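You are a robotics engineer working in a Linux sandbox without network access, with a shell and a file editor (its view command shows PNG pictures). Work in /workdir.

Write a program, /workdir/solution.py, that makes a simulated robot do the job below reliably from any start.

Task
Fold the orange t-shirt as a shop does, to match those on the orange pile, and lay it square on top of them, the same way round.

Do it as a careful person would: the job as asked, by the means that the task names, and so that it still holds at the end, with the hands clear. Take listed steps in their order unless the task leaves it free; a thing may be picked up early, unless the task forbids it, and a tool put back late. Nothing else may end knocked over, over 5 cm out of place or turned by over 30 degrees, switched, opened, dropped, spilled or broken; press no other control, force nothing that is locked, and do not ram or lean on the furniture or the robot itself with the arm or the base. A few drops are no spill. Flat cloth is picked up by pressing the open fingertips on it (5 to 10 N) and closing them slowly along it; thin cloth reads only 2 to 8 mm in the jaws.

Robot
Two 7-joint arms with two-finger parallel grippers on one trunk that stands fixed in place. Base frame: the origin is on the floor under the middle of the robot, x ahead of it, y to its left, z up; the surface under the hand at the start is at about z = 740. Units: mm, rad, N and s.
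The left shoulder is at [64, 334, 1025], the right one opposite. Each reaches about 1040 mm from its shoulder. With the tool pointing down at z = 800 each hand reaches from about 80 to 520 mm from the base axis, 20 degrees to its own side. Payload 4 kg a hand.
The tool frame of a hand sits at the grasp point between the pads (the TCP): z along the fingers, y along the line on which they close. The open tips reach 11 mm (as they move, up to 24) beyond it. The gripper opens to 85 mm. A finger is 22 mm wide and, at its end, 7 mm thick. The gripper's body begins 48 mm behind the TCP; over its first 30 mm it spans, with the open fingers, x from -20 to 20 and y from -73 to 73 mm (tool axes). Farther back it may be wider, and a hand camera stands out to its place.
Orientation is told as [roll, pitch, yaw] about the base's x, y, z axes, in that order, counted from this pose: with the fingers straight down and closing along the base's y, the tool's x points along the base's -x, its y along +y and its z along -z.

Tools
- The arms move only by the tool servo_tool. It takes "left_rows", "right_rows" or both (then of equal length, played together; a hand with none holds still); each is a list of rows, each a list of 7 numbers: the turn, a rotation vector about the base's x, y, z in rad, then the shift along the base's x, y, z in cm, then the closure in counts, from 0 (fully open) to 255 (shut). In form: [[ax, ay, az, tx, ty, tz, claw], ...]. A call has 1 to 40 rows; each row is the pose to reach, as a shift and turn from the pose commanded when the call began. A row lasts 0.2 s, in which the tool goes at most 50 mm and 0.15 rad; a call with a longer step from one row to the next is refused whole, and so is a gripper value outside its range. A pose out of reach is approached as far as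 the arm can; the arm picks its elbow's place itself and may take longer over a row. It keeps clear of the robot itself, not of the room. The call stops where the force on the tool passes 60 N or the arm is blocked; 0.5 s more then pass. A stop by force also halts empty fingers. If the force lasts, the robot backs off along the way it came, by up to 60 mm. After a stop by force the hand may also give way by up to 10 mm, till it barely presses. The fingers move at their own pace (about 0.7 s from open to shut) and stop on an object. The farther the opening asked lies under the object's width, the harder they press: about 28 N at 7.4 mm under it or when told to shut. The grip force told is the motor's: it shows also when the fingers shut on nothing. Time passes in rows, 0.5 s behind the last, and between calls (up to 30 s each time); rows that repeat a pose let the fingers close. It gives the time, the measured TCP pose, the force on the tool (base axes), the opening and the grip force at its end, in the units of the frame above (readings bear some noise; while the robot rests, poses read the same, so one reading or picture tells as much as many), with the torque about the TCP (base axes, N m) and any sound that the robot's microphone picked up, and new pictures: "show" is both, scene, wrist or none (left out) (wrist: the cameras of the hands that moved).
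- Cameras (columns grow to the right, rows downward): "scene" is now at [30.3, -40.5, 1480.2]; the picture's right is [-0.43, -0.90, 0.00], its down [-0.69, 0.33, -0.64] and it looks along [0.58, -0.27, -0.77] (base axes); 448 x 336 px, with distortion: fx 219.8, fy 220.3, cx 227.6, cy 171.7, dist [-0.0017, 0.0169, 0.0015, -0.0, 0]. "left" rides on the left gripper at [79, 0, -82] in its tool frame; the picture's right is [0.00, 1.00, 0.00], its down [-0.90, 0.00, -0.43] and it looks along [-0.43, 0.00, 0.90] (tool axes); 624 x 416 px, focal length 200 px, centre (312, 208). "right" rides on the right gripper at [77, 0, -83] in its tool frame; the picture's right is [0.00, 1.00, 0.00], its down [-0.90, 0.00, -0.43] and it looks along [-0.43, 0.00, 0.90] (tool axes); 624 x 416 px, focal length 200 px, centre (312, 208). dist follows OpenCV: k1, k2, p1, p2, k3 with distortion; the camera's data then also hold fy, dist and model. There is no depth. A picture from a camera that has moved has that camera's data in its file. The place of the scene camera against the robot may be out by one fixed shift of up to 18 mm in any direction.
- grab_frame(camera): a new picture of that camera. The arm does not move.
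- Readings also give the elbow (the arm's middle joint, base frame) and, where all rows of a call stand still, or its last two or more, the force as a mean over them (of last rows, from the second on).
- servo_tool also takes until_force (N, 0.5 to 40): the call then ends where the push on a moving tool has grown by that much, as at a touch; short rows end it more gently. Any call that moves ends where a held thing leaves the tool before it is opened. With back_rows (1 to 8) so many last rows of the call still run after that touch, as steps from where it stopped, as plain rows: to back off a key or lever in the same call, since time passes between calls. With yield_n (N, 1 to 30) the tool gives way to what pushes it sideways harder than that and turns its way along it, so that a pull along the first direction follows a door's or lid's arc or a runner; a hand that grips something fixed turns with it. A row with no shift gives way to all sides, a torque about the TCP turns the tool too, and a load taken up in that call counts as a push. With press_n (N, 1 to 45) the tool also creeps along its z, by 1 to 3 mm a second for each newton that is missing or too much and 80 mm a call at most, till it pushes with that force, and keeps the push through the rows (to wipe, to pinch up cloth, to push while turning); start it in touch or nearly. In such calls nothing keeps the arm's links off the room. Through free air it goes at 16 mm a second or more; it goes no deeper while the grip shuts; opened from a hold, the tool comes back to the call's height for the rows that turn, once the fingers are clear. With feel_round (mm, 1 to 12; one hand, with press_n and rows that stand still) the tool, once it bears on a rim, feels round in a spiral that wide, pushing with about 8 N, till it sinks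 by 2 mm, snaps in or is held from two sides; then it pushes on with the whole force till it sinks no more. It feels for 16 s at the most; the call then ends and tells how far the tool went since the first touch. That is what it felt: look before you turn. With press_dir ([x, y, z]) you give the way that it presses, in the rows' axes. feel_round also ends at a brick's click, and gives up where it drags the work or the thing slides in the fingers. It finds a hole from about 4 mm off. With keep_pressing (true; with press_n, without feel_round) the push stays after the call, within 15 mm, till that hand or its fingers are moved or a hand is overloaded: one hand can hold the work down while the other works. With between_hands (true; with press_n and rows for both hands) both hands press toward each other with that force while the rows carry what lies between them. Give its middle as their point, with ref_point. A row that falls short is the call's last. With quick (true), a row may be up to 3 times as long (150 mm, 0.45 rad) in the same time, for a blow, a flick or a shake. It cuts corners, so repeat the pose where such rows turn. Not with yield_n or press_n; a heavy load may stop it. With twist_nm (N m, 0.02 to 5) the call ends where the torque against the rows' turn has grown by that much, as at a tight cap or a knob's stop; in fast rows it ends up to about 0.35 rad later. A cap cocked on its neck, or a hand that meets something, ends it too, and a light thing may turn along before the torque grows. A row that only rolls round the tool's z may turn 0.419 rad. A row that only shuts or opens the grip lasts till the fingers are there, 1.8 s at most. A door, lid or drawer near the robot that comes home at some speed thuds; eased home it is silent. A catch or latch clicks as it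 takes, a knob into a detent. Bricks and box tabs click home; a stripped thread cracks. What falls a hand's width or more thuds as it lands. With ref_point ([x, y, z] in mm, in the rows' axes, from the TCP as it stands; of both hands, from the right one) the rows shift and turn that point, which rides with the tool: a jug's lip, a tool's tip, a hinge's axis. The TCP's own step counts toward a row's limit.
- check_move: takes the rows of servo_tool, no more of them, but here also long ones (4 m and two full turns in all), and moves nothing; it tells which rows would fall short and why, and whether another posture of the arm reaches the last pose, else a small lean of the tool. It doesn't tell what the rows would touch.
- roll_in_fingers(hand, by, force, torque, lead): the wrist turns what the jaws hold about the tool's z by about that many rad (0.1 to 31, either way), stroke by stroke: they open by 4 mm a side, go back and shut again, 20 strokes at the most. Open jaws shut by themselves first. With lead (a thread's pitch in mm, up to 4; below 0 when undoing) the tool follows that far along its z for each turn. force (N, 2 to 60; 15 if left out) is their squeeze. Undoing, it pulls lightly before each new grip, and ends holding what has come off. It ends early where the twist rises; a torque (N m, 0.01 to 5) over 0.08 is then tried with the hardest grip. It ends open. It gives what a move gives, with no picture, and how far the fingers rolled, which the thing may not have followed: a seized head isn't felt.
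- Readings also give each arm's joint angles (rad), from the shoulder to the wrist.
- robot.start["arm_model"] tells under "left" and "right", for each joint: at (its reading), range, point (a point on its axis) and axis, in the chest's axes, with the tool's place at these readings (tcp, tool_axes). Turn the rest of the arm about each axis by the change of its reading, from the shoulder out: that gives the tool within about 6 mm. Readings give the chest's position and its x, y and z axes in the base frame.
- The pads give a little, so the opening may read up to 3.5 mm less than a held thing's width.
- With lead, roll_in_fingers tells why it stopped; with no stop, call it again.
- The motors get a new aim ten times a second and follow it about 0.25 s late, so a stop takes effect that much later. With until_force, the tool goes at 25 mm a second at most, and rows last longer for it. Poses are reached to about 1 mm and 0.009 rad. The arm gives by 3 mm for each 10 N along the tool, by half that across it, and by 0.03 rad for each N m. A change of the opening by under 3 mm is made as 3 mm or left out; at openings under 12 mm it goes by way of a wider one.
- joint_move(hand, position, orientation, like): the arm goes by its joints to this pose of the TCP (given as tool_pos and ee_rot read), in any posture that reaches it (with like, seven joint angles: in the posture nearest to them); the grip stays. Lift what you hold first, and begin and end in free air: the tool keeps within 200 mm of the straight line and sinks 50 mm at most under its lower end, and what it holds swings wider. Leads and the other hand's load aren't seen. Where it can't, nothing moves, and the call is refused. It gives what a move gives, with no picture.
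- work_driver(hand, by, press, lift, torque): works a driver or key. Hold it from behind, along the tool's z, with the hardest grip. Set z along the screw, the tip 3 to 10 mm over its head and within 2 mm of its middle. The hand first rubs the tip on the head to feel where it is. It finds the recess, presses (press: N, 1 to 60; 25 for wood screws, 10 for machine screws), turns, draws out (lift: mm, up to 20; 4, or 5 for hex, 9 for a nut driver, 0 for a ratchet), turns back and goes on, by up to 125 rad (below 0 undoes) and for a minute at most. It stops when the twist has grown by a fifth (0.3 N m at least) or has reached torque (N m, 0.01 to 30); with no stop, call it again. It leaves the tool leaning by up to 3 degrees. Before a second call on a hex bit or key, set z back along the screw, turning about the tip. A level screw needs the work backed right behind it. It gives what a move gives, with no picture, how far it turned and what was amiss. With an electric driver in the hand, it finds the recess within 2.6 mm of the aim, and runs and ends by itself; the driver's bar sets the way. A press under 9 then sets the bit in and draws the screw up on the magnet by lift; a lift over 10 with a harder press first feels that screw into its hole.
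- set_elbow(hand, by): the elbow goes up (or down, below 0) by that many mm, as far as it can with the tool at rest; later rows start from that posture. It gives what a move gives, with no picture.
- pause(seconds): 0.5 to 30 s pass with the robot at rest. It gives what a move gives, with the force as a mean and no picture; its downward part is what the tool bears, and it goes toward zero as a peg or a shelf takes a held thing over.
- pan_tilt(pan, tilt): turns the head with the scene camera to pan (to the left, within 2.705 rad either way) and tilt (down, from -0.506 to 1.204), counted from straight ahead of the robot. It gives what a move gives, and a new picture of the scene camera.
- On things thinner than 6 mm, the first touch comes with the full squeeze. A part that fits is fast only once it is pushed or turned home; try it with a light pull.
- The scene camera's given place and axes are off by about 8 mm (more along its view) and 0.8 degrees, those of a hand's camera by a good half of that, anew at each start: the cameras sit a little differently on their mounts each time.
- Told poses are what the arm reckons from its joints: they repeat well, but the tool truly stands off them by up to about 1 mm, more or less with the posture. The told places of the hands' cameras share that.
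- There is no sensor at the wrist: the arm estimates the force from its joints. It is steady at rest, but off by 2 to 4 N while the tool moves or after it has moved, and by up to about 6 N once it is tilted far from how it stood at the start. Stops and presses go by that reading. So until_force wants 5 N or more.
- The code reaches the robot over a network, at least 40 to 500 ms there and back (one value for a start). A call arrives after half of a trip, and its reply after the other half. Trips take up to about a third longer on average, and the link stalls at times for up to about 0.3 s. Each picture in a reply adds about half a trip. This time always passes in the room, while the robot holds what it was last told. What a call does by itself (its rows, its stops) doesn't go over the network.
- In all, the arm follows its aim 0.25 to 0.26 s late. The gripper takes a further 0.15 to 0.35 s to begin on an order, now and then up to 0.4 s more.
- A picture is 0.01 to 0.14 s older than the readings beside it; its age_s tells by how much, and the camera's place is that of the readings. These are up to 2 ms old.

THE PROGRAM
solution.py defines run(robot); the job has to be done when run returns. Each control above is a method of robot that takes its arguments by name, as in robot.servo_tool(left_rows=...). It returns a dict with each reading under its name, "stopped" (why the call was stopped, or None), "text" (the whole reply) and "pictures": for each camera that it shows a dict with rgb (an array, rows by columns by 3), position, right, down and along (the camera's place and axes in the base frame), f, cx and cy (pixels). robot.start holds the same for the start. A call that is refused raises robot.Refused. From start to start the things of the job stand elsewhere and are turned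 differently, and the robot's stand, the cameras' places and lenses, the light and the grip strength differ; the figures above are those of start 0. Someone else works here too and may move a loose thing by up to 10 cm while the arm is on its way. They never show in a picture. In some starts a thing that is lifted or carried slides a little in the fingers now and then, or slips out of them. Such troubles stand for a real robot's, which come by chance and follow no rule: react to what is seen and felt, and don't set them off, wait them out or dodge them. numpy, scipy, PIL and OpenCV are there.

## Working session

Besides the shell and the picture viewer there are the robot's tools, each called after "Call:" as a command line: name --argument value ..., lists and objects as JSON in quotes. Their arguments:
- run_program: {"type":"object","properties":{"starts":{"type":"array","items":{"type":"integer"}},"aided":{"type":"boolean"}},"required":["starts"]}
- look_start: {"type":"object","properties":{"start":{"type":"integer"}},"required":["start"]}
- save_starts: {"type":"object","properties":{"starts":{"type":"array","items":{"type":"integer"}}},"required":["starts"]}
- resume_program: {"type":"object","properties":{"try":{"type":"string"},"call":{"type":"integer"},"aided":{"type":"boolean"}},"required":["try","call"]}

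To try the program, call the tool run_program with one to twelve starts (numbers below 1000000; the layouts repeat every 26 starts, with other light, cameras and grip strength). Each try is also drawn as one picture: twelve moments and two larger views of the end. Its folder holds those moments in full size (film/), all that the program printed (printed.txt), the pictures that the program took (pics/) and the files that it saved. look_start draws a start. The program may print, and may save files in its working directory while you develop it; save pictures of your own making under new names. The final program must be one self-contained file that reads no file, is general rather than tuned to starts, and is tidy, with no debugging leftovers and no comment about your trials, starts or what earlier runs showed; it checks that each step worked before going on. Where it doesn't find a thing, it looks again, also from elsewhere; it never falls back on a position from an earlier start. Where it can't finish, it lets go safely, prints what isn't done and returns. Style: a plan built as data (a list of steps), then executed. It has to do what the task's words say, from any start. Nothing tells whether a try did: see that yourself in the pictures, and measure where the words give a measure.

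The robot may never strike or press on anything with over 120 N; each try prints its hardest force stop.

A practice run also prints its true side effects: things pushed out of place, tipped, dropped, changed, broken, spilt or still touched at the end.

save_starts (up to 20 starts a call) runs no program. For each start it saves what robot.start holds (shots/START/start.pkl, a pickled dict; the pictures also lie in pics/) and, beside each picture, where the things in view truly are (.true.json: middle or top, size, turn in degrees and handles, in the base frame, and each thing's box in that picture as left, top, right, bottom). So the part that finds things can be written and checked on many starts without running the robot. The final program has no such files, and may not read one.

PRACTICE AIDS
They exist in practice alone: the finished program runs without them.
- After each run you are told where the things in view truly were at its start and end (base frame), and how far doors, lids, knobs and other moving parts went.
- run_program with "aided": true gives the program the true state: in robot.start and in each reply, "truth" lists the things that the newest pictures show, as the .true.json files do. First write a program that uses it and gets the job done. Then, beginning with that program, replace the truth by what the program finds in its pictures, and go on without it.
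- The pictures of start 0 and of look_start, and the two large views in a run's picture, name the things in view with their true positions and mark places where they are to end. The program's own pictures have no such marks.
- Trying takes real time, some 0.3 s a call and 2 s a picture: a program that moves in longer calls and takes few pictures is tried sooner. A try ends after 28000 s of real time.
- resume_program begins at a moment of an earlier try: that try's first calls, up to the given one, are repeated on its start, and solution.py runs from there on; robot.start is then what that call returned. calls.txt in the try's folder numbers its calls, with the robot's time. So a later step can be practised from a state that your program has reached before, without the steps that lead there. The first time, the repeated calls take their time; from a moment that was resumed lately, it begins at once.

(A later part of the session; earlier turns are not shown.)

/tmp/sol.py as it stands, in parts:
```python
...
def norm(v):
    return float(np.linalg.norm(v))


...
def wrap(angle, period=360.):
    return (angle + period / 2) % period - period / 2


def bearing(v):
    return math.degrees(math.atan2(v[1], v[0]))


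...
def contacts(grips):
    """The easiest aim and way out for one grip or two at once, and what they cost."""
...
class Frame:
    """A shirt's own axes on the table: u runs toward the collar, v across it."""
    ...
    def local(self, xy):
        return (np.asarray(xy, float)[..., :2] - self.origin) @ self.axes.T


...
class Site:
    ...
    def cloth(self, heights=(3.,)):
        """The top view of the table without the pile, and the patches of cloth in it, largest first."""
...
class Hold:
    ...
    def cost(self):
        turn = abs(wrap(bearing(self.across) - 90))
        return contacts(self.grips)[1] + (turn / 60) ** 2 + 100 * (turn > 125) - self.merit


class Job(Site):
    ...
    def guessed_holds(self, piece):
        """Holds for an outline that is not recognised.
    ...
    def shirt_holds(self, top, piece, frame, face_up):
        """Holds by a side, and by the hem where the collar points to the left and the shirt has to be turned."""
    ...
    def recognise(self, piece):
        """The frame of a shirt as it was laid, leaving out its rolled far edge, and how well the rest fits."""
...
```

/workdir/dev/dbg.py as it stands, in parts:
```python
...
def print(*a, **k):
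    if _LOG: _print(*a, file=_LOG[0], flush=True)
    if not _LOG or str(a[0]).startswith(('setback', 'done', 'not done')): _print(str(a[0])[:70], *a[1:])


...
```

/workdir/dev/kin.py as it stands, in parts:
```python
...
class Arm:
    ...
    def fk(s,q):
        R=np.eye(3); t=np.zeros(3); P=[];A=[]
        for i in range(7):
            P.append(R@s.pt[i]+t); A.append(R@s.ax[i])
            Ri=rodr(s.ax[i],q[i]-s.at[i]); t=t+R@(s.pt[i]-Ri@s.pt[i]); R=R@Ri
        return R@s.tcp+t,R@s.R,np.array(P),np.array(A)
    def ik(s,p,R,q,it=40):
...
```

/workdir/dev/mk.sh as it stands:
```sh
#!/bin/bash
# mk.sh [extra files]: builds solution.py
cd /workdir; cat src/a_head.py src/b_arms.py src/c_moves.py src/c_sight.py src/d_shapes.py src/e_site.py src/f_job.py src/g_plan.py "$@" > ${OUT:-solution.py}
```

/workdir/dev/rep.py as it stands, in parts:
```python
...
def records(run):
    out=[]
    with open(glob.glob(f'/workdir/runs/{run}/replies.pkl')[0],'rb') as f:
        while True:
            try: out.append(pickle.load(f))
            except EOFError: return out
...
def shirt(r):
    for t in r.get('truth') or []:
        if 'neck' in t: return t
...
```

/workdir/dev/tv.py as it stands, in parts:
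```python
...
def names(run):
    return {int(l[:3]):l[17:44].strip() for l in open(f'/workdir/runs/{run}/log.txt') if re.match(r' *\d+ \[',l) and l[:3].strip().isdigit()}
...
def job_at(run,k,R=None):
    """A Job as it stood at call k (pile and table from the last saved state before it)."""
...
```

```bash
cd /workdir; cat dev/kin.py; wc dev/mock.py; sed -n 1,200p dev/mock.py | cut -c1-220 | head -130
```

```text
import numpy as np, pickle
from scipy.spatial.transform import Rotation as Rot
M=pickle.load(open('/workdir/shots/0/start.pkl','rb'))['arm_model']
CH=np.array([0,0,1024.7])
def rodr(a,t):
    K=np.array([[0,-a[2],a[1]],[a[2],0,-a[0]],[-a[1],a[0],0]]); return np.eye(3)+np.sin(t)*K+(1-np.cos(t))*K@K
class Arm:
    def __init__(s,h):
        m=M[h]; s.at=np.array(m['at']); s.rng=np.array(m['range']); s.pt=np.array(m['point'])+CH; s.ax=np.array(m['axis']); s.ax/=np.linalg.norm(s.ax,axis=1)[:,None]
        s.tcp=np.array(m['tcp'])+CH; s.R=np.array(m['tool_axes']).T
    def fk(s,q):
        R=np.eye(3); t=np.zeros(3); P=[];A=[]
        for i in range(7):
            P.append(R@s.pt[i]+t); A.append(R@s.ax[i])
            Ri=rodr(s.ax[i],q[i]-s.at[i]); t=t+R@(s.pt[i]-Ri@s.pt[i]); R=R@Ri
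        return R@s.tcp+t,R@s.R,np.array(P),np.array(A)
    def ik(s,p,R,q,it=40):
        q=np.array(q,float)
        for k in range(it):
            pp,RR,P,A=s.fk(q)
            e=np.r_[p-pp,300*Rot.from_matrix(R@RR.T).as_rotvec()]
            if np.linalg.norm(e)<.2: break
            J=np.vstack([np.cross(A,pp-P).T,300*A.T])
            w=np.clip(np.minimum(q-s.rng[:,0],s.rng[:,1]-q)/.4,.03,1)
            d=w*(J.T@np.linalg.solve((J*w)@J.T+100*np.eye(6),e))
            d*=min(1,.3/np.abs(d).max())
            q=np.clip(q+d,s.rng[:,0],s.rng[:,1])
        return q,np.linalg.norm(e)
if __name__=='__main__':
    for h in('left','right'):
        a=Arm(h); p,R,P,A=a.fk(np.zeros(7)); print(h,p.round(),R.round(2),P.round(),A.round(2),sep='\n')
 120  531 9276 dev/mock.py
"""Kinematic mock with a scripted shirt: catches code errors and reach trouble."""
import sys,pickle,json,glob,time,numpy as np,importlib.util,cv2,os
from scipy.spatial.transform import Rotation as Rot
from scipy.spatial.distance import cdist
sys.path.insert(0,'/workdir/dev')
from kin import Arm
RD=np.diag([-1.,1,-1])
PILES=[(466,-762),(466,-662),(516,-763),(616,-613),(417,88),(516,-663),(566,-63),(466,-462),(416,-112),(466,-462),(466,-662),(466,-62),(566,-712),(516,-513),(416,-762),(516,-813),(466,-462),(516,-13),(416,-762),(466,-362
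rng=np.random.default_rng(0); TEX=cv2.GaussianBlur(rng.normal(size=(420,820)).astype('f4'),(0,0),3); TEX=1+.08*TEX/TEX.std()
class Refused(Exception): pass
def stack():
    f=sys._getframe(); N=[];job=None
    while f:
        N.append(f.f_code.co_name)
        if type(f.f_locals.get('self')).__name__=='Job': job=f.f_locals['self']
        f=f.f_back
    return N,job
class Mock:
    Refused=Refused
    def __init__(s,n,m,script):
        s.m=m; s.n=n; s.start=pickle.load(open(f'/workdir/shots/{n}/start.pkl','rb')); s.script=list(script)
        T=[t for f in glob.glob(f'/workdir/shots/{n}/pics/*.true.json') for t in json.load(open(f))['things'] if 'neck' in t][0]
        s.arm={h:Arm(h) for h in('left','right')}; s.q={h:np.array(s.start[h+'_joint angles']) for h in s.arm}; s.t=0; s.gap={h:85. for h in s.arm}
        p=np.array(PILES[n%26],float); s.lo=p-(236,338); s.pile=m.Frame(p,0.); s.head=s.start['head pan, tilt']; s.stacked=False
        H,N=np.array(T['own_corners'][0][:2]),np.array(T['neck'][:2]); s.fr=m.Frame(H,m.bearing(N-H)); s.poly=np.array([(0,0),(45,-25),(70,-110),(170,-120),(230,-50),(285,-35),(285,35),(230,50),(170,115),(70,100),(45,25)
        s.start=s.reply(m.CAMERAS); s.issues={}
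    def note(s,kind,val,info=''):
        N,_=stack(); where='/'.join([x for x in N if x not in('stack','note','servo_tool','play','move','succeeds','execute','run','<module>','one','_play','joint_move','wrapped')][::-1])
        k=(where,kind)
        if k not in s.issues or val>s.issues[k][0]: s.issues[k]=(val,info)
    def tip(s,h):
        p,R,_,_=s.arm[h].fk(s.q[h]); return p+24*R[:,2]
    def update(s):
        m=s.m; N,job=stack(); S=m.SHIRT.polygon; clip=lambda lo,hi: np.column_stack([S[:,0],np.clip(S[:,1],lo,hi)])
        strip=np.array([(0,143),(628,143),(650,90),(668,75),(649,40),(649,-40),(668,-75),(650,-90),(628,-143),(0,-143)],float)
        if 'hang' in N:
            h=list(job.arms.holding)[0]; s.fr=m.Frame(s.tip(h)[:2],-90*m.SIDE[h]); s.poly=np.array([(0,30),(200,80),(500,70),(560,0),(500,-70),(200,-80),(0,-30)],float); s.h=10
        elif 'lay_away' in N:
            k=s.script.pop(0) if s.script else 'down'; L=s.tip('left')[:2]; s.h=3; s.ink=None
            if k=='tri': s.fr=m.Frame(L,-90); s.poly=np.array([(0,0),(760,0),(300,-430),(220,-430)],float)
            elif k=='left': s.fr=m.Frame(s.tip('right')[:2]+(-180,-20),90); s.poly=clip(-200,999); s.ink=462
            else: s.fr=m.Frame(L+(-180,20),-90); s.poly=clip(-999,215); s.ink=462 if k=='up' else None
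        elif 'open_out' in N and 'look' in N and s.toward:
            s.fr=m.Frame(s.toward_at,0); s.poly=S*(min(1,(900-s.toward_at[0])/668),1); s.ink=462*min(1,(900-s.toward_at[0])/668); s.toward=False
        elif 'fold_far_side' in N: s.poly=clip(-999,143)
        elif 'fold_near_side' in N:
            if 'look' in N or s.tip('left')[0]>job.strip_x()-170: s.poly=strip*(1,.96); s.h=12
            else: s.fr=m.Frame(np.array([job.strip_x(),s.fr.origin[1]]),-90)
        elif 'fold_length' in N:
            if 'look' in N: s.fr=job.packet; s.poly=m.FOLDED.polygon; s.ink=-25; s.h=20
            else: s.fr=m.Frame(np.array([s.fr.origin[0],s.tip('left')[1]+571]),-90)
        elif 'slide_pile' in N: s.pile=job.pile
        elif 'stack' in N[1:] and 'look' in N and 'slide_pile' not in N and N.count('stack')>1: s.stacked=True
    toward=False
    def render(s,c):
        m=s.m
        if c=='scene':
            R=Rot.from_euler('ZY',s.head).as_matrix(); pos=np.array([0,0,1500.])+R@(45,0,5); ax=np.array([-R[:,1],-R[:,2],R[:,0]]); W,H,f=448,336,220.
        else:
            p,R,_,_=s.arm[c].fk(s.q[c]); pos=p+R@(79,0,-82); ax=np.array([R@(0,1,0),R@(-.9026,0,-.4305),R@(-.4305,0,.9026)]); W,H,f=624,416,200.
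        u,v=np.meshgrid(np.arange(W)-W/2,np.arange(H)-H/2); d=np.stack([u/f,v/f,1+0*u],-1).astype('f4')@ax.astype('f4'); dz=np.minimum(d[...,2],-1e-3)
        def hit(h): return pos[:2]+d[...,:2]*((740+h-pos[2])/dz)[...,None]
        P=hit(0)-s.lo; on=(P>0).all(-1)&(P<(800,1600)).all(-1)
        im=np.where(on[...,None],cv2.remap(TEX,(P[...,1]/2).astype('f4'),(P[...,0]/2).astype('f4'),1)[...,None]*(100,125,105),170.)
        things=[(s.pile,m.FOLDED.polygon,59 if s.stacked else 39,-25)]+([] if s.stacked else [(s.fr,s.poly,s.h,s.ink)])
        for fr,poly,h,ink in things:
            mask=np.zeros((1000,1000),'u1'); cv2.fillPoly(mask,[np.round((poly+(400,1000))/2)[:,::-1].astype('i4')],1)
            for z in np.linspace(0,h,2+int(h/15)):
                uv=fr.local(hit(z)); ins=cv2.remap(mask,((uv[...,1]+1000)/2).astype('f4'),((uv[...,0]+400)/2).astype('f4'),0)>0; im[ins]=(215,105,35)
            if ink is not None: im[(abs(uv[...,0]-ink)<11)&(abs(uv[...,1])<95)&(uv[...,1]%16<6)]=(140,70,30)
            if len(poly)==len(m.FOLDED.polygon) and ink==-25: im[(abs(uv[...,0]-100)<7)&(abs(uv[...,1])<55)]=(170,85,30)
        return dict(rgb=im.astype('u1'),position=pos,right=ax[0],down=ax[1],along=ax[2],f=f,cx=W/2,cy=H/2)
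    def reply(s,cams=(),stopped=None,text=''):
        d=dict(time=s.t,text=text,stopped=stopped)
        for h in s.arm:
            p,R,P,_=s.arm[h].fk(s.q[h]); d[h+'_tool_pos']=p.tolist(); d[h+'_ee_rot']=Rot.from_matrix(R@RD).as_euler('xyz').tolist(); d[h+'_joint angles']=s.q[h].round(3).tolist(); d[h+'_finger_gap']=s.gap[h]; d[h+'_elbow
        if cams and s.t: s.update()
        d['pictures']={c:s.render(c) for c in cams}
        return d
    def skel(s,h):
        p,R,P,A=s.arm[h].fk(s.q[h]); pts=[P[1],P[3],P[5],p-40*R[:,2]]; return np.vstack([np.linspace(a,b,10) for a,b in zip(pts,pts[1:])])
    def servo_tool(s,quick=False,show=None,until_force=None,**k):
        hands=[h for h in s.arm if k.get(h+'_rows')]; n=len(k[hands[0]+'_rows']); assert 0<n<=40; N,job=stack(); stopped=None; text=''
        P0={h:s.arm[h].fk(s.q[h])[:2] for h in hands}; prev={h:np.zeros(7) for h in hands}; f=3 if quick else 1
        for i in range(n):
            for h in hands:
                r=np.array(k[h+'_rows'][i],float); p0,R0=P0[h]
                assert np.linalg.norm(r[3:6]-prev[h][3:6])<=5*f and (Rot.from_rotvec(r[:3])*Rot.from_rotvec(prev[h][:3]).inv()).magnitude()<=.15*f,(i,r,prev)
                step=np.linalg.norm(r[3:6]-prev[h][3:6])*10; prev[h]=r; q,e=s.arm[h].ik(p0+10*r[3:6],Rot.from_rotvec(r[:3]).as_matrix()@R0,s.q[h],12)
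                s.q[h]=q; s.gap[h]=max(4,85*(1-r[6]/255))
                if e>8: s.note('short '+h,round(e),f'{(p0+10*r[3:6]).round()} {q.round(2)}'); text+=f'{h} hand out of reach, approached: row {i+1} (..)\n'
            s.t+=max(.2,step/25) if until_force else .2
            dm=cdist(s.skel('left'),s.skel('right')).min()
            if dm<165: s.note('near',round(165-dm),f"{s.tip('left').round()} {s.tip('right').round()}")
            if text: break
            if until_force and 'stretch' in N and np.linalg.norm(s.tip('left')-s.tip('right'))>(760 if s.script and s.script[0]=='tri' else 470 if job.last_kind=='hem' else 575): stopped='force'; break
        if 'lay_toward' in N and 'lift' not in N: s.toward=True; s.toward_at=(s.tip('left')+s.tip('right'))[:2]/2-(20,0)
        s.t+=.85
        return s.reply({None:(),'scene':('scene',),'both':s.m.CAMERAS,'wrist':hands}[show],stopped,text)
    def joint_move(s,hand,position,orientation,like):
        s.q[hand],e=s.arm[hand].ik(np.array(position),Rot.from_euler('xyz',orientation).as_matrix()@RD,like,100)
        if e>3: s.note('joint_move short',round(e))
        s.t+=7; return s.reply()
    def set_elbow(s,hand,by):
        p,R,_,_=s.arm[hand].fk(s.q[hand]); s.q[hand]=s.arm[hand].ik(p,R,s.m.posture(hand,p+24*R[:,2],R)[0])[0]; s.t+=3; s.elbows+=1; return s.reply()
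    elbows=0
    def pan_tilt(s,pan,tilt): s.head=[pan,tilt]; s.t+=1; return s.reply(('scene',))
    def grab_frame(s,camera): s.t+=.5; return s.reply((camera,))
def one(arg):
    sp=importlib.util.spec_from_file_location('sol',os.environ.get('SOL','/tmp/sol.py')); m=importlib.util.module_from_spec(sp); sys.modules['sol']=m; sp.loader.exec_module(m)
    n,_,sc=arg.partition(':'); k=Mock(int(n),m,(sc or 'tri,up,down').split(',')); m.MOST_MISHAPS=1; t0=time.process_time()
    ch=m.Job.choose_hold; m.Job.last_kind=None; kinds=[]
    def wrapped(j,*a):
        r=ch(j,*a); kinds.append(r and '%s %.0f'%(r.collar,r.cost())); return r
    m.Job.choose_hold=wrapped
    print('== layout',n,PILES[int(n)%26]); m.run(k)
    print('   sim %.0f s, cpu %.0f s, elbows %d'%(k.t,time.process_time()-t0,k.elbows),kinds)
    for (w,kind),(v,info) in k.issues.items(): print('   MOCK',w,kind,v,info)
if __name__=='__main__':
    for a in sys.argv[1:]: one(a)
```

```bash
cd /workdir; cat > /tmp/drift.py <<'E'
import sys; sys.path.insert(0,'/workdir/dev')
from tv import *
from kin import Arm
from scipy.spatial.transform import Rotation as Rot
from scipy.spatial.distance import cdist
A={h:Arm(h) for h in m.HANDS}
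def skel(h,q):
    p,R,P,_=A[h].fk(q); pts=[P[1],P[3],P[5],p-40*R[:,2]]; return np.vstack([np.linspace(a,b,10) for a,b in zip(pts,pts[1:])])
for run in sys.argv[1:]:
    R=[x for x in records(run) if 'refused' not in x[3]]; N=names(run)
    for a,b in zip(R,R[1:]):
        k,name,kw,r=b
        if name!='servo_tool' or not N[k].endswith(('/stack','/fold_length')): continue
        q={h:np.array(a[3][h+'_joint angles']) for h in m.HANDS}; P0={h:A[h].fk(q[h])[:2] for h in q}; dm=[]
        n=len(kw['left_rows'])
        g=re.search(r'row (\d+)',r['stopped'] or '')
        if g: n=int(g.group(1))
        for i in range(n):
            for h in q:
                row=np.array(kw[h+'_rows'][i]); q[h]=A[h].ik(P0[h][0]+10*row[3:6],Rot.from_rotvec(row[:3]).as_matrix()@P0[h][1],q[h],12)[0]
            dm.append(cdist(skel('left',q['left']),skel('right',q['right'])).min())
        real={h:np.array(r[h+'_joint angles']) for h in q}
        print(run[9:],k,N[k][-11:],'pinv dmin %.0f end %.0f real %.0f'%(min(dm),dm[-1],cdist(skel('left',real['left']),skel('right',real['right'])).min()),
              *[f"{h[0]} y{r[h+'_tool_pos'][1]:.0f} pinv{np.round(A[h].fk(q[h])[2][3]).astype(int).tolist()} real{np.round(r[h+'_elbow']).astype(int).tolist()}" for h in q],'STOP'*bool(g))
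E
OMP_NUM_THREADS=1 python /tmp/drift.py 027_start{17,8,6,21,0,12,13,19,20}
```

```text
17 56 fold_length pinv dmin 208 end 225 real 226 l y-196 pinv[325, 101, 1258] real[324, 99, 1258] r y-199 pinv[113, -222, 1428] real[113, -223, 1428] 
17 57 fold_length pinv dmin 204 end 205 real 208 l y386 pinv[382, 369, 1293] real[382, 372, 1293] r y377 pinv[249, 6, 1193] real[264, -3, 1194] 
17 70 _code/stack pinv dmin 150 end 223 real 215 l y-300 pinv[309, 23, 1169] real[298, 21, 1183] r y-301 pinv[186, -607, 1316] real[200, -521, 1373] STOP
8 44 fold_length pinv dmin 215 end 215 real 215 l y-231 pinv[272, 25, 1223] real[273, 60, 1267] r y-264 pinv[199, -724, 1078] real[277, -635, 1216] STOP
8 50 fold_length pinv dmin 229 end 232 real 230 l y-215 pinv[250, 98, 1320] real[249, 97, 1320] r y-260 pinv[309, -412, 1354] real[308, -412, 1355] 
8 51 fold_length pinv dmin 205 end 208 real 209 l y387 pinv[301, 407, 1361] real[300, 406, 1362] r y338 pinv[389, -84, 1116] real[388, -83, 1116] 
8 69 _code/stack pinv dmin 171 end 202 real 204 l y-352 pinv[265, -10, 1165] real[264, -10, 1165] r y-330 pinv[177, -610, 1316] real[172, -615, 1314] 
6 47 fold_length pinv dmin 222 end 232 real 232 l y-270 pinv[302, 58, 1236] real[302, 60, 1238] r y-286 pinv[365, -517, 1246] real[365, -518, 1245] 
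6 48 fold_length pinv dmin 200 end 209 real 209 l y320 pinv[279, 423, 1371] real[279, 424, 1372] r y305 pinv[380, -88, 1152] real[381, -89, 1153] 
6 78 _code/stack pinv dmin 191 end 220 real 219 l y-374 pinv[413, 109, 1083] real[414, 111, 1088] r y-380 pinv[247, -530, 1344] real[245, -534, 1343] 
21 56 fold_length pinv dmin 206 end 227 real 226 l y-277 pinv[252, 52, 1275] real[255, 54, 1275] r y-308 pinv[276, -672, 1140] real[276, -672, 1142] 
21 57 fold_length pinv dmin 217 end 222 real 221 l y305 pinv[286, 315, 1380] real[285, 314, 1380] r y287 pinv[406, -125, 1149] real[393, -108, 1157] 
21 76 _code/stack pinv dmin 170 end 206 real 209 l y-401 pinv[249, -29, 1138] real[248, -28, 1140] r y-399 pinv[74, -682, 1255] real[69, -685, 1251] 
0 40 fold_length pinv dmin 207 end 207 real 206 l y-272 pinv[270, 90, 1299] real[268, 90, 1300] r y-289 pinv[278, -545, 1314] real[277, -545, 1314] 
0 41 fold_length pinv dmin 210 end 210 real 211 l y331 pinv[296, 384, 1369] real[295, 360, 1372] r y318 pinv[408, -118, 1131] real[407, -117, 1131] 
0 97 _code/stack pinv dmin 147 end 213 real 215 l y-383 pinv[349, 44, 1135] real[348, 45, 1137] r y-383 pinv[235, -468, 1382] real[233, -467, 1383] 
12 53 fold_length pinv dmin 210 end 211 real 210 l y-267 pinv[298, 65, 1249] real[296, 64, 1249] r y-286 pinv[307, -467, 1336] real[307, -469, 1336] 
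12 54 fold_length pinv dmin 210 end 212 real 213 l y319 pinv[306, 387, 1361] real[304, 386, 1363] r y300 pinv[400, -111, 1140] real[401, -112, 1140] 
12 74 _code/stack pinv dmin 210 end 221 real 218 l y-355 pinv[231, 0, 1223] real[229, 1, 1225] r y-407 pinv[155, -739, 1003] real[154, -740, 1002] 
13 40 fold_length pinv dmin 223 end 223 real 223 l y-228 pinv[373, 128, 1221] real[373, 129, 1222] r y-250 pinv[198, -238, 1411] real[198, -239, 1412] 
13 41 fold_length pinv dmin 198 end 208 real 208 l y372 pinv[382, 339, 1295] real[382, 338, 1296] r y353 pinv[224, 8, 1215] real[224, 8, 1214] 
13 58 _code/stack pinv dmin 163 end 257 real 259 l y-332 pinv[383, 83, 1135] real[383, 85, 1137] r y-355 pinv[69, -741, 1114] real[69, -741, 1115] 
19 56 fold_length pinv dmin 206 end 206 real 206 l y-278 pinv[285, 62, 1258] real[285, 61, 1257] r y-297 pinv[278, -564, 1299] real[277, -563, 1300] 
19 57 fold_length pinv dmin 215 end 223 real 222 l y304 pinv[296, 350, 1373] real[295, 354, 1373] r y290 pinv[425, -148, 1127] real[425, -148, 1128] 
19 75 _code/stack pinv dmin 225 end 228 real 227 l y-390 pinv[291, 18, 1187] real[286, 15, 1189] r y-420 pinv[320, -565, 1258] real[318, -567, 1257] 
20 51 fold_length pinv dmin 203 end 208 real 208 l y-310 pinv[299, 73, 1257] real[296, 72, 1259] r y-330 pinv[294, -460, 1349] real[294, -461, 1349] 
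20 52 fold_length pinv dmin 206 end 217 real 216 l y273 pinv[303, 346, 1368] real[306, 353, 1366] r y260 pinv[377, -93, 1168] real[383, -101, 1168] 
20 73 _code/stack pinv dmin 190 end 217 real 219 l y-449 pinv[398, 81, 1049] real[397, 80, 1064] r y-444 pinv[237, -427, 1394] real[237, -421, 1395] 
```

```bash
cd /workdir; cat > dev/final.py <<'E'
"""final.py runs: the shirt's true rectangle in the frame of the pile's top shirt, at the last picture."""
import sys; sys.path.insert(0,'/workdir/dev')
from tv import *
def rel(r):
    T=shirt(r); P=sorted([t for t in r['truth'] if t['name'].startswith('folded')],key=lambda t:t['centre'][2])
    if not T or not P: return 'unseen'
    f=m.Frame(np.array(P[-1]['centre'][:2]),P[-1]['yaw']+90); c=f.local(np.array(T['corners']))
    s=np.linalg.norm(c-np.roll(c,1,0),axis=1); e=c[0]-c[1]
    return 'u %4.0f %4.0f v %4.0f %4.0f size %3.0fx%3.0f turn %5.1f neck %s z%.0f top %.0f | tips %s hem %s'%(np.sort(c[:,0])[:2].mean()+186,np.sort(c[:,0])[2:].mean()-186,np.sort(c[:,1])[:2].mean()+143,np.sort(c[:,1])[2:].mean()-143,
        s.max(),s.min(),m.wrap(m.bearing(e),90),f.local(T['neck']).astype(int).tolist(),T['neck'][2],T['top_z'],f.local(np.array(T['own_corners'][2:])).astype(int).tolist(),f.local(np.array(T['own_corners'][:2])).astype(int).tolist())
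if __name__=='__main__':
    for run in sys.argv[1:]:
        R=[x for x in records(run) if x[3].get('truth') and x[3].get('pictures')]
        print('%-12s'%run,rel(R[-1][3]))
E
python dev/final.py 027_start{0,6,12,21,20,8,13,17,19}
python - <<'E'
import cv2,glob,numpy as np
ims=[]
for n in (0,6,12,21,20,8,13,17,19):
    f=cv2.imread(f'/workdir/runs/027_start{n}/film.png'); ims.append(cv2.putText(f[600:,660:1260].copy(),str(n),(5,25),0,1,(255,255,255),2))
cv2.imwrite('/tmp/m.png',np.vstack([np.hstack(ims[i:i+3]) for i in (0,3,6)]))
E
```

```text
027_start0   u   14  -15 v   -3   -8 size 348x282 turn  -7.2 neck [193, 2] z773 top 813 | tips [[95, -77], [-16, 39]] hem [[90, 11], [80, -36]]
027_start6   u   12  -41 v    0   -1 size 326x273 turn -11.0 neck [169, 10] z781 top 820 | tips [[4, -63], [-13, 17]] hem [[85, -62], [85, -100]]
027_start12  u   33   -3 v   -1  -12 size 339x271 turn  -3.4 neck [200, 3] z759 top 816 | tips [[104, -82], [31, 25]] hem [[111, 39], [112, -73]]
027_start21  u   28  -28 v   -4  -11 size 325x276 turn  -6.8 neck [183, -11] z781 top 817 | tips [[50, -98], [20, 68]] hem [[116, 3], [122, -63]]
027_start20  u    1  -39 v  -14  -17 size 342x279 turn  -8.0 neck [169, -36] z781 top 816 | tips [[-2, -66], [35, 35]] hem [[81, 8], [83, -81]]
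027_start8   u   22   25 v    2  -15 size 392x265 turn -10.3 neck [215, -9] z742 top 810 | tips [[135, -114], [136, 34]] hem [[50, -12], [64, -77]]
027_start13  u   28   -4 v    4  -17 size 356x258 turn  -4.9 neck [169, -33] z783 top 828 | tips [[94, -72], [45, 129]] hem [[65, -19], [62, -63]]
027_start17  u   44    1 v   15    7 size 332x274 turn   0.1 neck [193, 16] z743 top 818 | tips [[110, -92], [83, 146]] hem [[120, 22], [125, -58]]
027_start19  u   31   -6 v   20   17 size 338x277 turn  -1.0 neck [193, 40] z767 top 815 | tips [[91, 36], [16, 147]] hem [[107, 9], [108, -57]]
```

View /tmp/m.png

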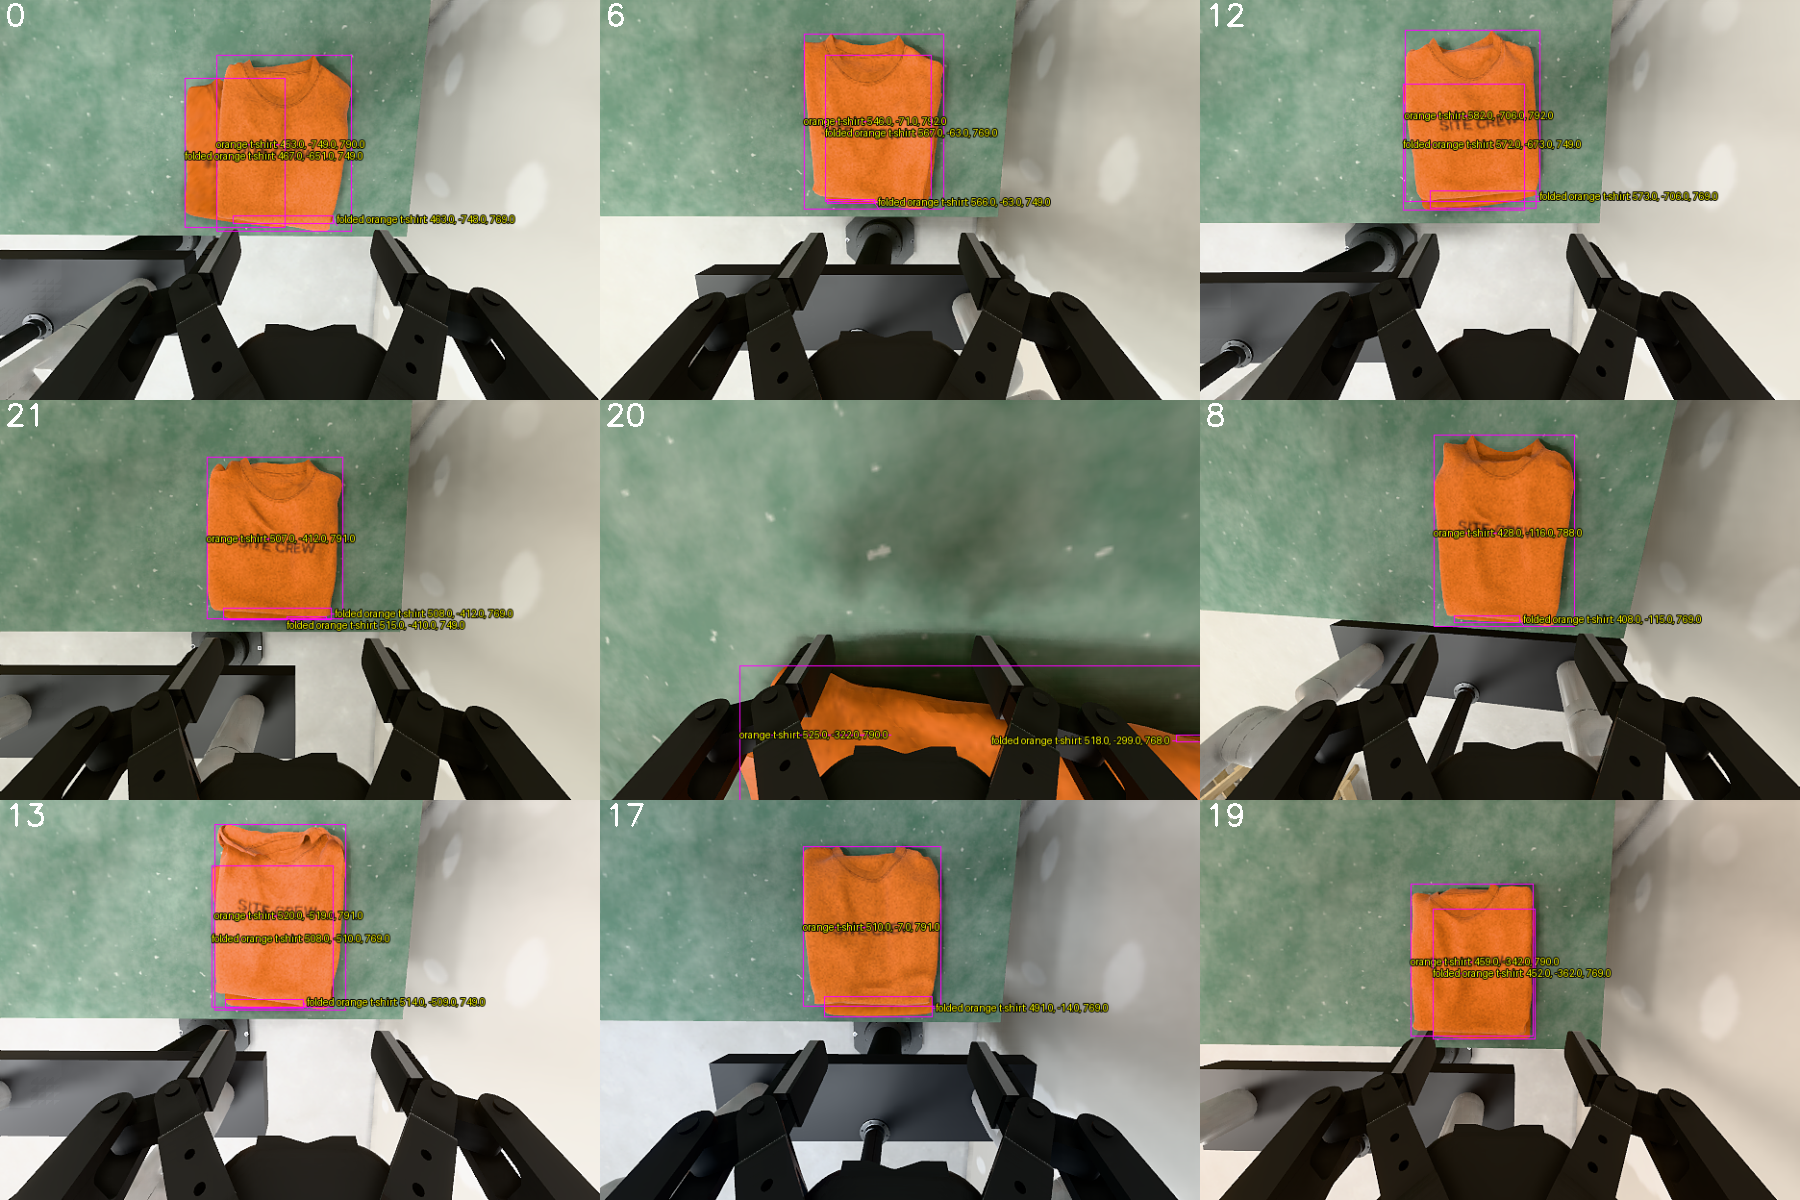

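```bash
cd /workdir; python dev/tv.py 027_start3 027_start4; for n in 3 4; do grep -E "choose_hold|setback|hang [0-9]|STOP|SHORT" runs/027_start$n/log.txt | cut -c1-170; echo; done
```

```text
      . choose_hold None 
      . hang 695 
      . choose_hold Hold(collar -90.0 merit 10 last=False span 555 ['l[952, 519]', 'r[603, 114]']) 
      . choose_hold None 
      . hang 724 
      . choose_hold Hold(collar -90.0 merit 0 last=False span 709 ['l[979, 532]', 'r[979, -162]']) 
 38 [1847|131.0] open_out/lay_away           l[563, 528, 1105] F1 g2.3 r[563, -180, 1106] F2 g0.0 STOP stopped in row 9 (right hand): the held thing left the tool; the co
setback: the right hand has no cloth in it
      . choose_hold None 
      . hang 614 
      . choose_hold None 
      . hang 691 
      . choose_hold Hold(collar 90.0 merit 1 last=False span 723 ['r[944, -188]', 'l[937, 520]']) 
      . choose_hold Hold(collar 90.0 merit 2 last=False span 713 ['r[943, -175]', 'l[947, 523]']) 
      . choose_hold Hold(collar 90.0 merit 2 last=False span 713 ['r[934, -164]', 'l[929, 534]']) 

      . choose_hold None 
      . hang 504 
      . choose_hold None 
      . hang 765 
      . choose_hold Hold(collar 90.0 merit 11 last=False span 555 ['r[904, 140]', 'l[502, 482]']) 
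      SHORT right hand out of reach, approached as far as the arm can: row 3 (row 3: the arm would meet the robot's body; short by 36.0 mm and 0.0 rad)
      SHORT right hand out of reach, approached as far as the arm can: row 1
      . choose_hold Hold(collar 0.0 merit 30 last=False span 446 ['l[890, 174]', 'r[498, 168]']) 
      . choose_hold Hold(collar -90.0 merit 4 last=False span 531 ['l[336, 243]', 'r[799, 167]']) 
      SHORT right hand out of reach, approached as far as the arm can: row 3 (row 3: the arm would meet the robot's body; short by 23.0 mm and 0.0 rad)
      SHORT right hand out of reach, approached as far as the arm can: row 1
      . choose_hold Hold(collar None merit 0 last=False span 515 ['l[508, 732]', 'r[343, 309]']) 
      . choose_hold Hold(collar None merit 0 last=False span 457 ['l[556, 712]', 'r[365, 359]']) 
      . choose_hold Hold(collar None merit 0 last=False span 458 ['l[552, 666]', 'r[401, 293]']) 
      . choose_hold None 
      . hang 700 
```

View /tmp/m.png

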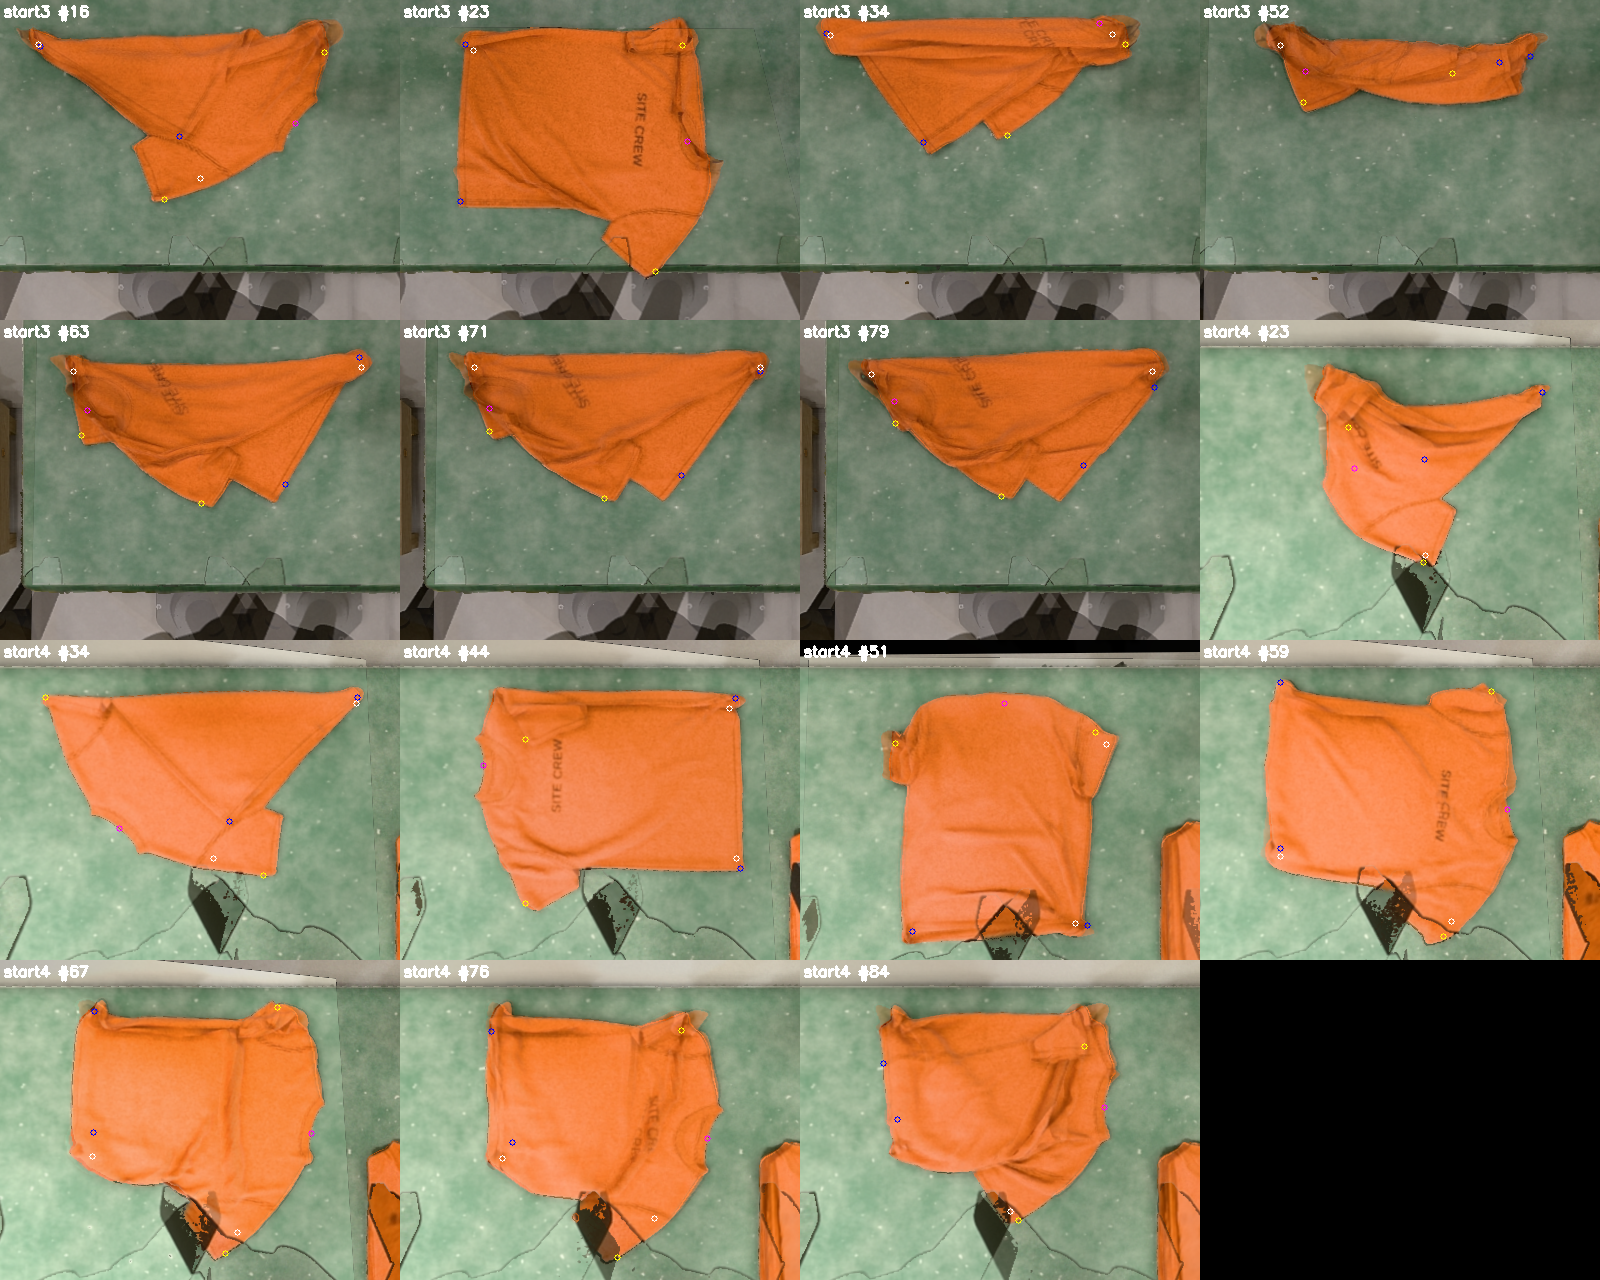

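```bash
cd /workdir; sed -n '/^ 23 /,/^ 25 /p;/^ 63 /,/^ 65 /p' runs/027_start3/log.txt | cut -c1-200; echo; sed -n '/^ 51 /,/^ 69 /p' runs/027_start4/log.txt | cut -c1-200; python - <<'E'
import sys; sys.path.insert(0,'/workdir/dev')
from tv import *
j=job_at('027_start3',23); print(j.low,j.high)
top,(piece,*_)=j.cloth(); fr,sc=j.recognise(piece); print(fr,sc)
for h in j.shirt_holds(top,piece,fr,True):
    print(h.cost(),h.merit,{k:(g.point.round(),[(round(a),round(b,1)) for a,b in g.outs]) for k,g in h.grips.items()},m.contacts(h.grips)[1])
for h in j.guessed_holds(piece):
    print(h.cost(),h.merit,{k:(g.point.round(),[(round(a),round(b,1)) for a,b in g.outs]) for k,g in h.grips.items()},m.contacts(h.grips)[1])
E
```

```text
 23 [1067| 79.0] open_out/look               l[538, 380, 1151] F1 g84.7 r[536, -180, 1150] F3 g84.7  pic
      T [[938, 408, 763], [545, 422, 745], [370, -65, 745], [936, -134, 752]] neck [695, -146, 755] open 0.84 top 783.0
      . fit (Fr(621,-609,-0.1) 0.76) 
      . find_pile True Fr(621,-609,-0.1)
      . fit (Fr(789,421,-95.6) 0.218) 
      . fit (Fr(789,421,-95.6) 0.218) 
      . choose_hold None 
 24 [1071| 82.1] hang/pinch                  l[927, 413, 846] F2 g46.0  
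 25 [1110| 85.4] hang/pinch                  l[922, 390, 788] F2 g4.6  
 63 [2928|214.8] open_out/look               l[536, 380, 1150] F1 g85.1 r[536, -181, 1150] F2 g85.1  pic
      T [[955, -192, 752], [638, -6, 742], [759, 503, 743], [591, 203, 742]] neck [823, 488, 759] open 0.52 top 785.0
      . fit (Fr(620,-609,-0.3) 0.76) 
      . find_pile True Fr(620,-609,-0.3)
      . fit (Fr(721,-57,59.5) 0.465) 
      . shows_print False 
      . fullness 0.319 
      . choose_hold Hold(collar 90.0 merit 1 last=False span 723 ['r[944, -188]', 'l[937, 520]']) 
 64 [2933|218.1] open_out/pinch              l[929, 547, 852] F2 g46.4 r[941, -217, 848] F4 g50.5  
 65 [2979|222.0] open_out/pinch              l[921, 525, 790] F2 g0.0 r[930, -195, 789] F3 g2.3  

 51 [2139|199.4] open_out/look               l[476, 689, 1150] F1 g85.1 r[476, 129, 1149] F2 g84.7  pic
      T [[334, 210, 746], [319, 647, 758], [790, 688, 741], [817, 189, 754]] neck [891, 417, 742] open 0.8 top 779.0
      . fit (Fr(415,-115,-0.1) 0.794) 
      . find_pile True Fr(415,-115,-0.1)
      . fit (Fr(305,415,2.9) 0.375) 
      . fit (Fr(305,414,2.9) 0.375) 
      . shows_print False 
      . fullness 0.565 
      . fullness 0.304 
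      . choose_hold Hold(collar -90.0 merit 4 last=False span 531 ['l[336, 243]', 'r[799, 167]']) 
 52 [2146|203.5] open_out/pinch              l[323, 222, 841] F3 g50.5 r[798, 140, 842] F3 g46.0  
 53 [2215|207.4] open_out/pinch              l[339, 240, 788] F5 g4.9 r[787, 160, 789] F1 g3.4  
 54 [2297|211.5] lay_away/lift               l[497, 702, 1480] F2 g4.9 r[497, 166, 1477] F2 g3.4  
 55 [2374|216.6] open_out/lay_away           l[320, 698, 1473] F4 g4.9 r[342, 167, 1471] F3 g3.4  pic
      SHORT right hand out of reach, approached as far as the arm can: row 3 (row 3: the arm would meet the robot's body; short by 23.0 mm and 0.0 rad)
      T [[345, 697, 1488], [325, 750, 1017], [355, 328, 809], [390, 180, 1442]] neck [312, 144, 1132] open 0.13 top 1488.0
 56 [2391|217.8] lay_away/settle            set_elbow r[342, 166, 1471] F3 g3.4  
      SHORT right hand out of reach, approached as far as the arm can: row 1
 57 [2450|222.1] open_out/lay_away           l[866, 701, 868] F1 g4.9 r[857, 170, 861] F2 g3.4  pic
      T [[893, 695, 875], [527, 733, 742], [307, 326, 741], [904, 174, 829]] neck [625, 164, 742] open 0.81 top 878.0
 58 [2464|223.4] _run_code/open_out          l[865, 703, 790] F2 g4.9 r[858, 170, 783] F1 g3.4  
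 59 [2496|227.9] open_out/look               l[536, 688, 1150] F2 g85.1 r[536, 126, 1149] F3 g84.7  pic
      T [[943, 733, 743], [527, 733, 742], [307, 326, 741], [921, 206, 747]] neck [625, 164, 742] open 0.85 top 775.0
 60 [2500|231.0] look/settle                set_elbow r[535, 126, 1149] F1 g84.7  
      . fit (Fr(416,-117,-0.2) 0.804) 
      . find_pile True Fr(416,-117,-0.2)
      . fit (Fr(742,771,-102.8) 0.27) 
      . fit (Fr(743,771,-102.9) 0.27) 
      . choose_hold Hold(collar None merit 0 last=False span 515 ['l[508, 732]', 'r[343, 309]']) 
 61 [2505|234.9] open_out/pinch              l[491, 751, 839] F2 g50.5 r[324, 291, 839] F2 g50.2  
 62 [2508|236.7] pinch/settle               set_elbow r[324, 291, 839] F3 g50.2  
 63 [2545|240.0] open_out/pinch              l[507, 732, 786] F2 g3.0 r[344, 306, 787] F2 g2.3  
 64 [2595|244.2] lay_away/lift               l[499, 691, 1482] F6 g3.0 r[499, 172, 1476] F3 g2.3  
 65 [2687|252.2] open_out/lay_away           l[866, 690, 865] F5 g3.0 r[859, 178, 864] F4 g2.3  pic
      T [[618, 711, 742], [908, 716, 838], [890, 190, 883], [316, 382, 741]] neck [616, 167, 742] open 0.77 top 889.0
 66 [2704|253.6] _run_code/open_out          l[866, 690, 787] F5 g3.0 r[858, 178, 783] F3 g2.3  
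 67 [2740|258.3] open_out/look               l[537, 688, 1149] F1 g85.1 r[535, 126, 1149] F2 g85.1  pic
      T [[618, 711, 742], [919, 708, 758], [930, 251, 759], [316, 382, 741]] neck [616, 167, 742] open 0.79 top 787.0
 68 [2744|261.7] look/settle                set_elbow r[535, 126, 1149] F0 g85.1  
      . fit (Fr(417,-117,0.1) 0.797) 
      . find_pile True Fr(417,-117,0.1)
      . fit (Fr(764,796,-102.8) 0.454) 
      . shows_print False 
      . choose_hold Hold(collar None merit 0 last=False span 457 ['l[556, 712]', 'r[365, 359]']) 
 69 [2749|265.0] open_out/pinch              l[537, 728, 840] F1 g50.5 r[344, 345, 842] F3 g50.5  
[ 380. -940.] [1177.5  645. ]
Frame(origin=array([789.0386866 , 420.66536755]), angle=np.float64(-95.64480029073381)) 0.21770851718684428
-11.146476580995477 11.391304347826088 {'left': (array([555., 400.]), [(90, np.float64(0.8)), (112, np.float64(0.2)), (135, np.float64(0.0)), (157, np.float64(0.2)), (180, np.float64(0.8))]), 'right': (array([ 488., -132.]), [(-171, np.float64(0.8)), (-149, np.float64(0.2)), (-126, np.float64(0.0)), (-104, np.float64(0.2)), (-81, np.float64(0.8))])} 0.23068296419282516
200.4468054130797 0.0 {'left': (array([555., 400.]), [(90, np.float64(0.8)), (112, np.float64(0.2)), (135, np.float64(0.0)), (157, np.float64(0.2)), (180, np.float64(0.8))]), 'right': (array([392., -53.]), [(164, np.float64(200.8)), (-173, np.float64(200.2)), (-151, np.float64(200.0)), (-128, np.float64(200.2)), (-106, np.float64(200.8))])} 200.33806986923923
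```

```bash
cd /workdir; for n in 0 6 7 8 12 13 17 19 20 21; do echo "-- $n: $(grep -E 'choose_hold|hang [0-9]' runs/027_start$n/log.txt | sed -E 's/.*choose_hold None.*//; s/.*hang ([0-9]+).*/H\1/; s/.*collar ([^ ]+) merit ([-0-9]+) last=(.).*/\1:\2\3/' | tr '\n' ' ')"; awk '/== step 3/{f=1} /== step 4/{f=0} /== step [12]/{f=0} f' runs/027_start$n/log.txt | grep -E "^      \. |setback" | tr -d '\n' | sed 's/  */ /g' | cut -c1-420; echo; done
```

```text
-- 0:  H734 -90.0:10F -90.0:14T 
 . border [161, 154] . fit (Fr(727,390,-90.1) 0.647) . fit (Fr(661,396,-83.8) 0.913) . spine (Fr(727,390,-89.6) 639) . border [134, 156] . shows_print False . fullness 1 

-- 6:  H742 -90.0:10F -90.0:13T 
 . border [152, 158] . fit (Fr(732,585,-92.0) 0.512) . fit (Fr(684,585,-88.4) 0.847) . spine (Fr(748,584,-94.1) 650) . border [141, 153] . shows_print False . fullness 0.884 

-- 7:  H696 -90.0:12T -90.0:13T 
 . border [120, 149] . fit (Fr(792,403,-100.7) 0.332) . fit (Fr(637,461,-87.2) 0.814) . spine (Fr(798,402,-102.3) 603) . border [127, 148] . shows_print True setback: the shirt lies face upsetback: the shirt is no longer in the hands . border [162, 157] . fit (Fr(718,423,-90.8) 0.535) . fit (Fr(668,420,-85.9) 0.9) . spine (Fr(717,423,-90.2) 650) . border [137, 142] . shows_print False . fullness 0.942 

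-- 8:  H728 -90.0:11F -90.0:13T 
 . border [149, 151] . fit (Fr(743,550,-96.5) 0.52) . fit (Fr(715,554,-94.6) 0.894) . spine (Fr(761,548,-98.7) 648) . border [133, 150] . shows_print False . fullness 0.87 

-- 12:  H763 -90.0:10F -90.0:6F -90.0:10F -90.0:12T 
 . border [154, 156] . fit (Fr(711,433,-88.4) 0.643) . fit (Fr(655,439,-84.3) 0.804) . spine (Fr(711,433,-89.3) 640) . border [138, 152] . shows_print False . fullness 0.884 

-- 13:  H713 -90.0:10F -90.0:13T 
 . border [166, 167] . fit (Fr(724,432,-88.9) 0.506) . fit (Fr(781,456,-95.2) 0.67) . spine (Fr(727,432,-90.4) 622) . border [127, 143] . shows_print False . fullness 0.899 

-- 17:  H712 -90.0:7F -90.0:11F -90.0:13T 
 . border [157, 164] . fit (Fr(729,647,-90.4) 0.685) . fit (Fr(682,653,-87.4) 0.794) . spine (Fr(730,647,-91.6) 643) . border [133, 148] . shows_print False . fullness 0.986 

-- 19:  H729 -90.0:10F -90.0:7F -90.0:11F -90.0:14T 
 . border [150, 156] . fit (Fr(728,510,-94.0) 0.542) . fit (Fr(684,506,-91.1) 0.823) . spine (Fr(727,510,-94.9) 655) . border [141, 151] . shows_print False . fullness 0.986 

-- 20:  H737 -90.0:10F None:0F -90.0:11F -90.0:11T 
 . border [148, 140] . fit (Fr(733,247,-96.1) 0.624) . fit (Fr(682,251,-91.8) 0.859) . spine (Fr(730,247,-96.1) 649) . border [150, 148] . shows_print False . fullness 0.884 

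-- 21:  H699 -90.0:10F -90.0:13T -90.0:9F -90.0:12T 
 . border [163, 149] . fit (Fr(708,447,-87.4) 0.563) . fit (Fr(675,444,-83.7) 0.81) . spine (Fr(708,447,-86.7) 649) . border [142, 169] . shows_print False . fullness 0.942 setback: the far side is not folded in straightsetback: the shirt is no longer in the hands . border [160, 160] . fit (Fr(729,456,-92.1) 0.653) . fit (Fr(683,455,-88.4) 0.853) . spine (Fr(728,456,-92.4) 650) . border [148, 148] . shows_print False
```

```bash
cd /workdir; python dev/tv.py 027_start7:16,21,24,31 027_start21:16,23,30,38 027_start19 027_start17 027_start12 2>&1 | tail -3
```

```text
    im=(num/(den[...,None]+1e-12))[:,:,::-1].astype('u1').copy()
             ~~~^^^^^^^^^^
TypeError: 'float' object is not subscriptable
```

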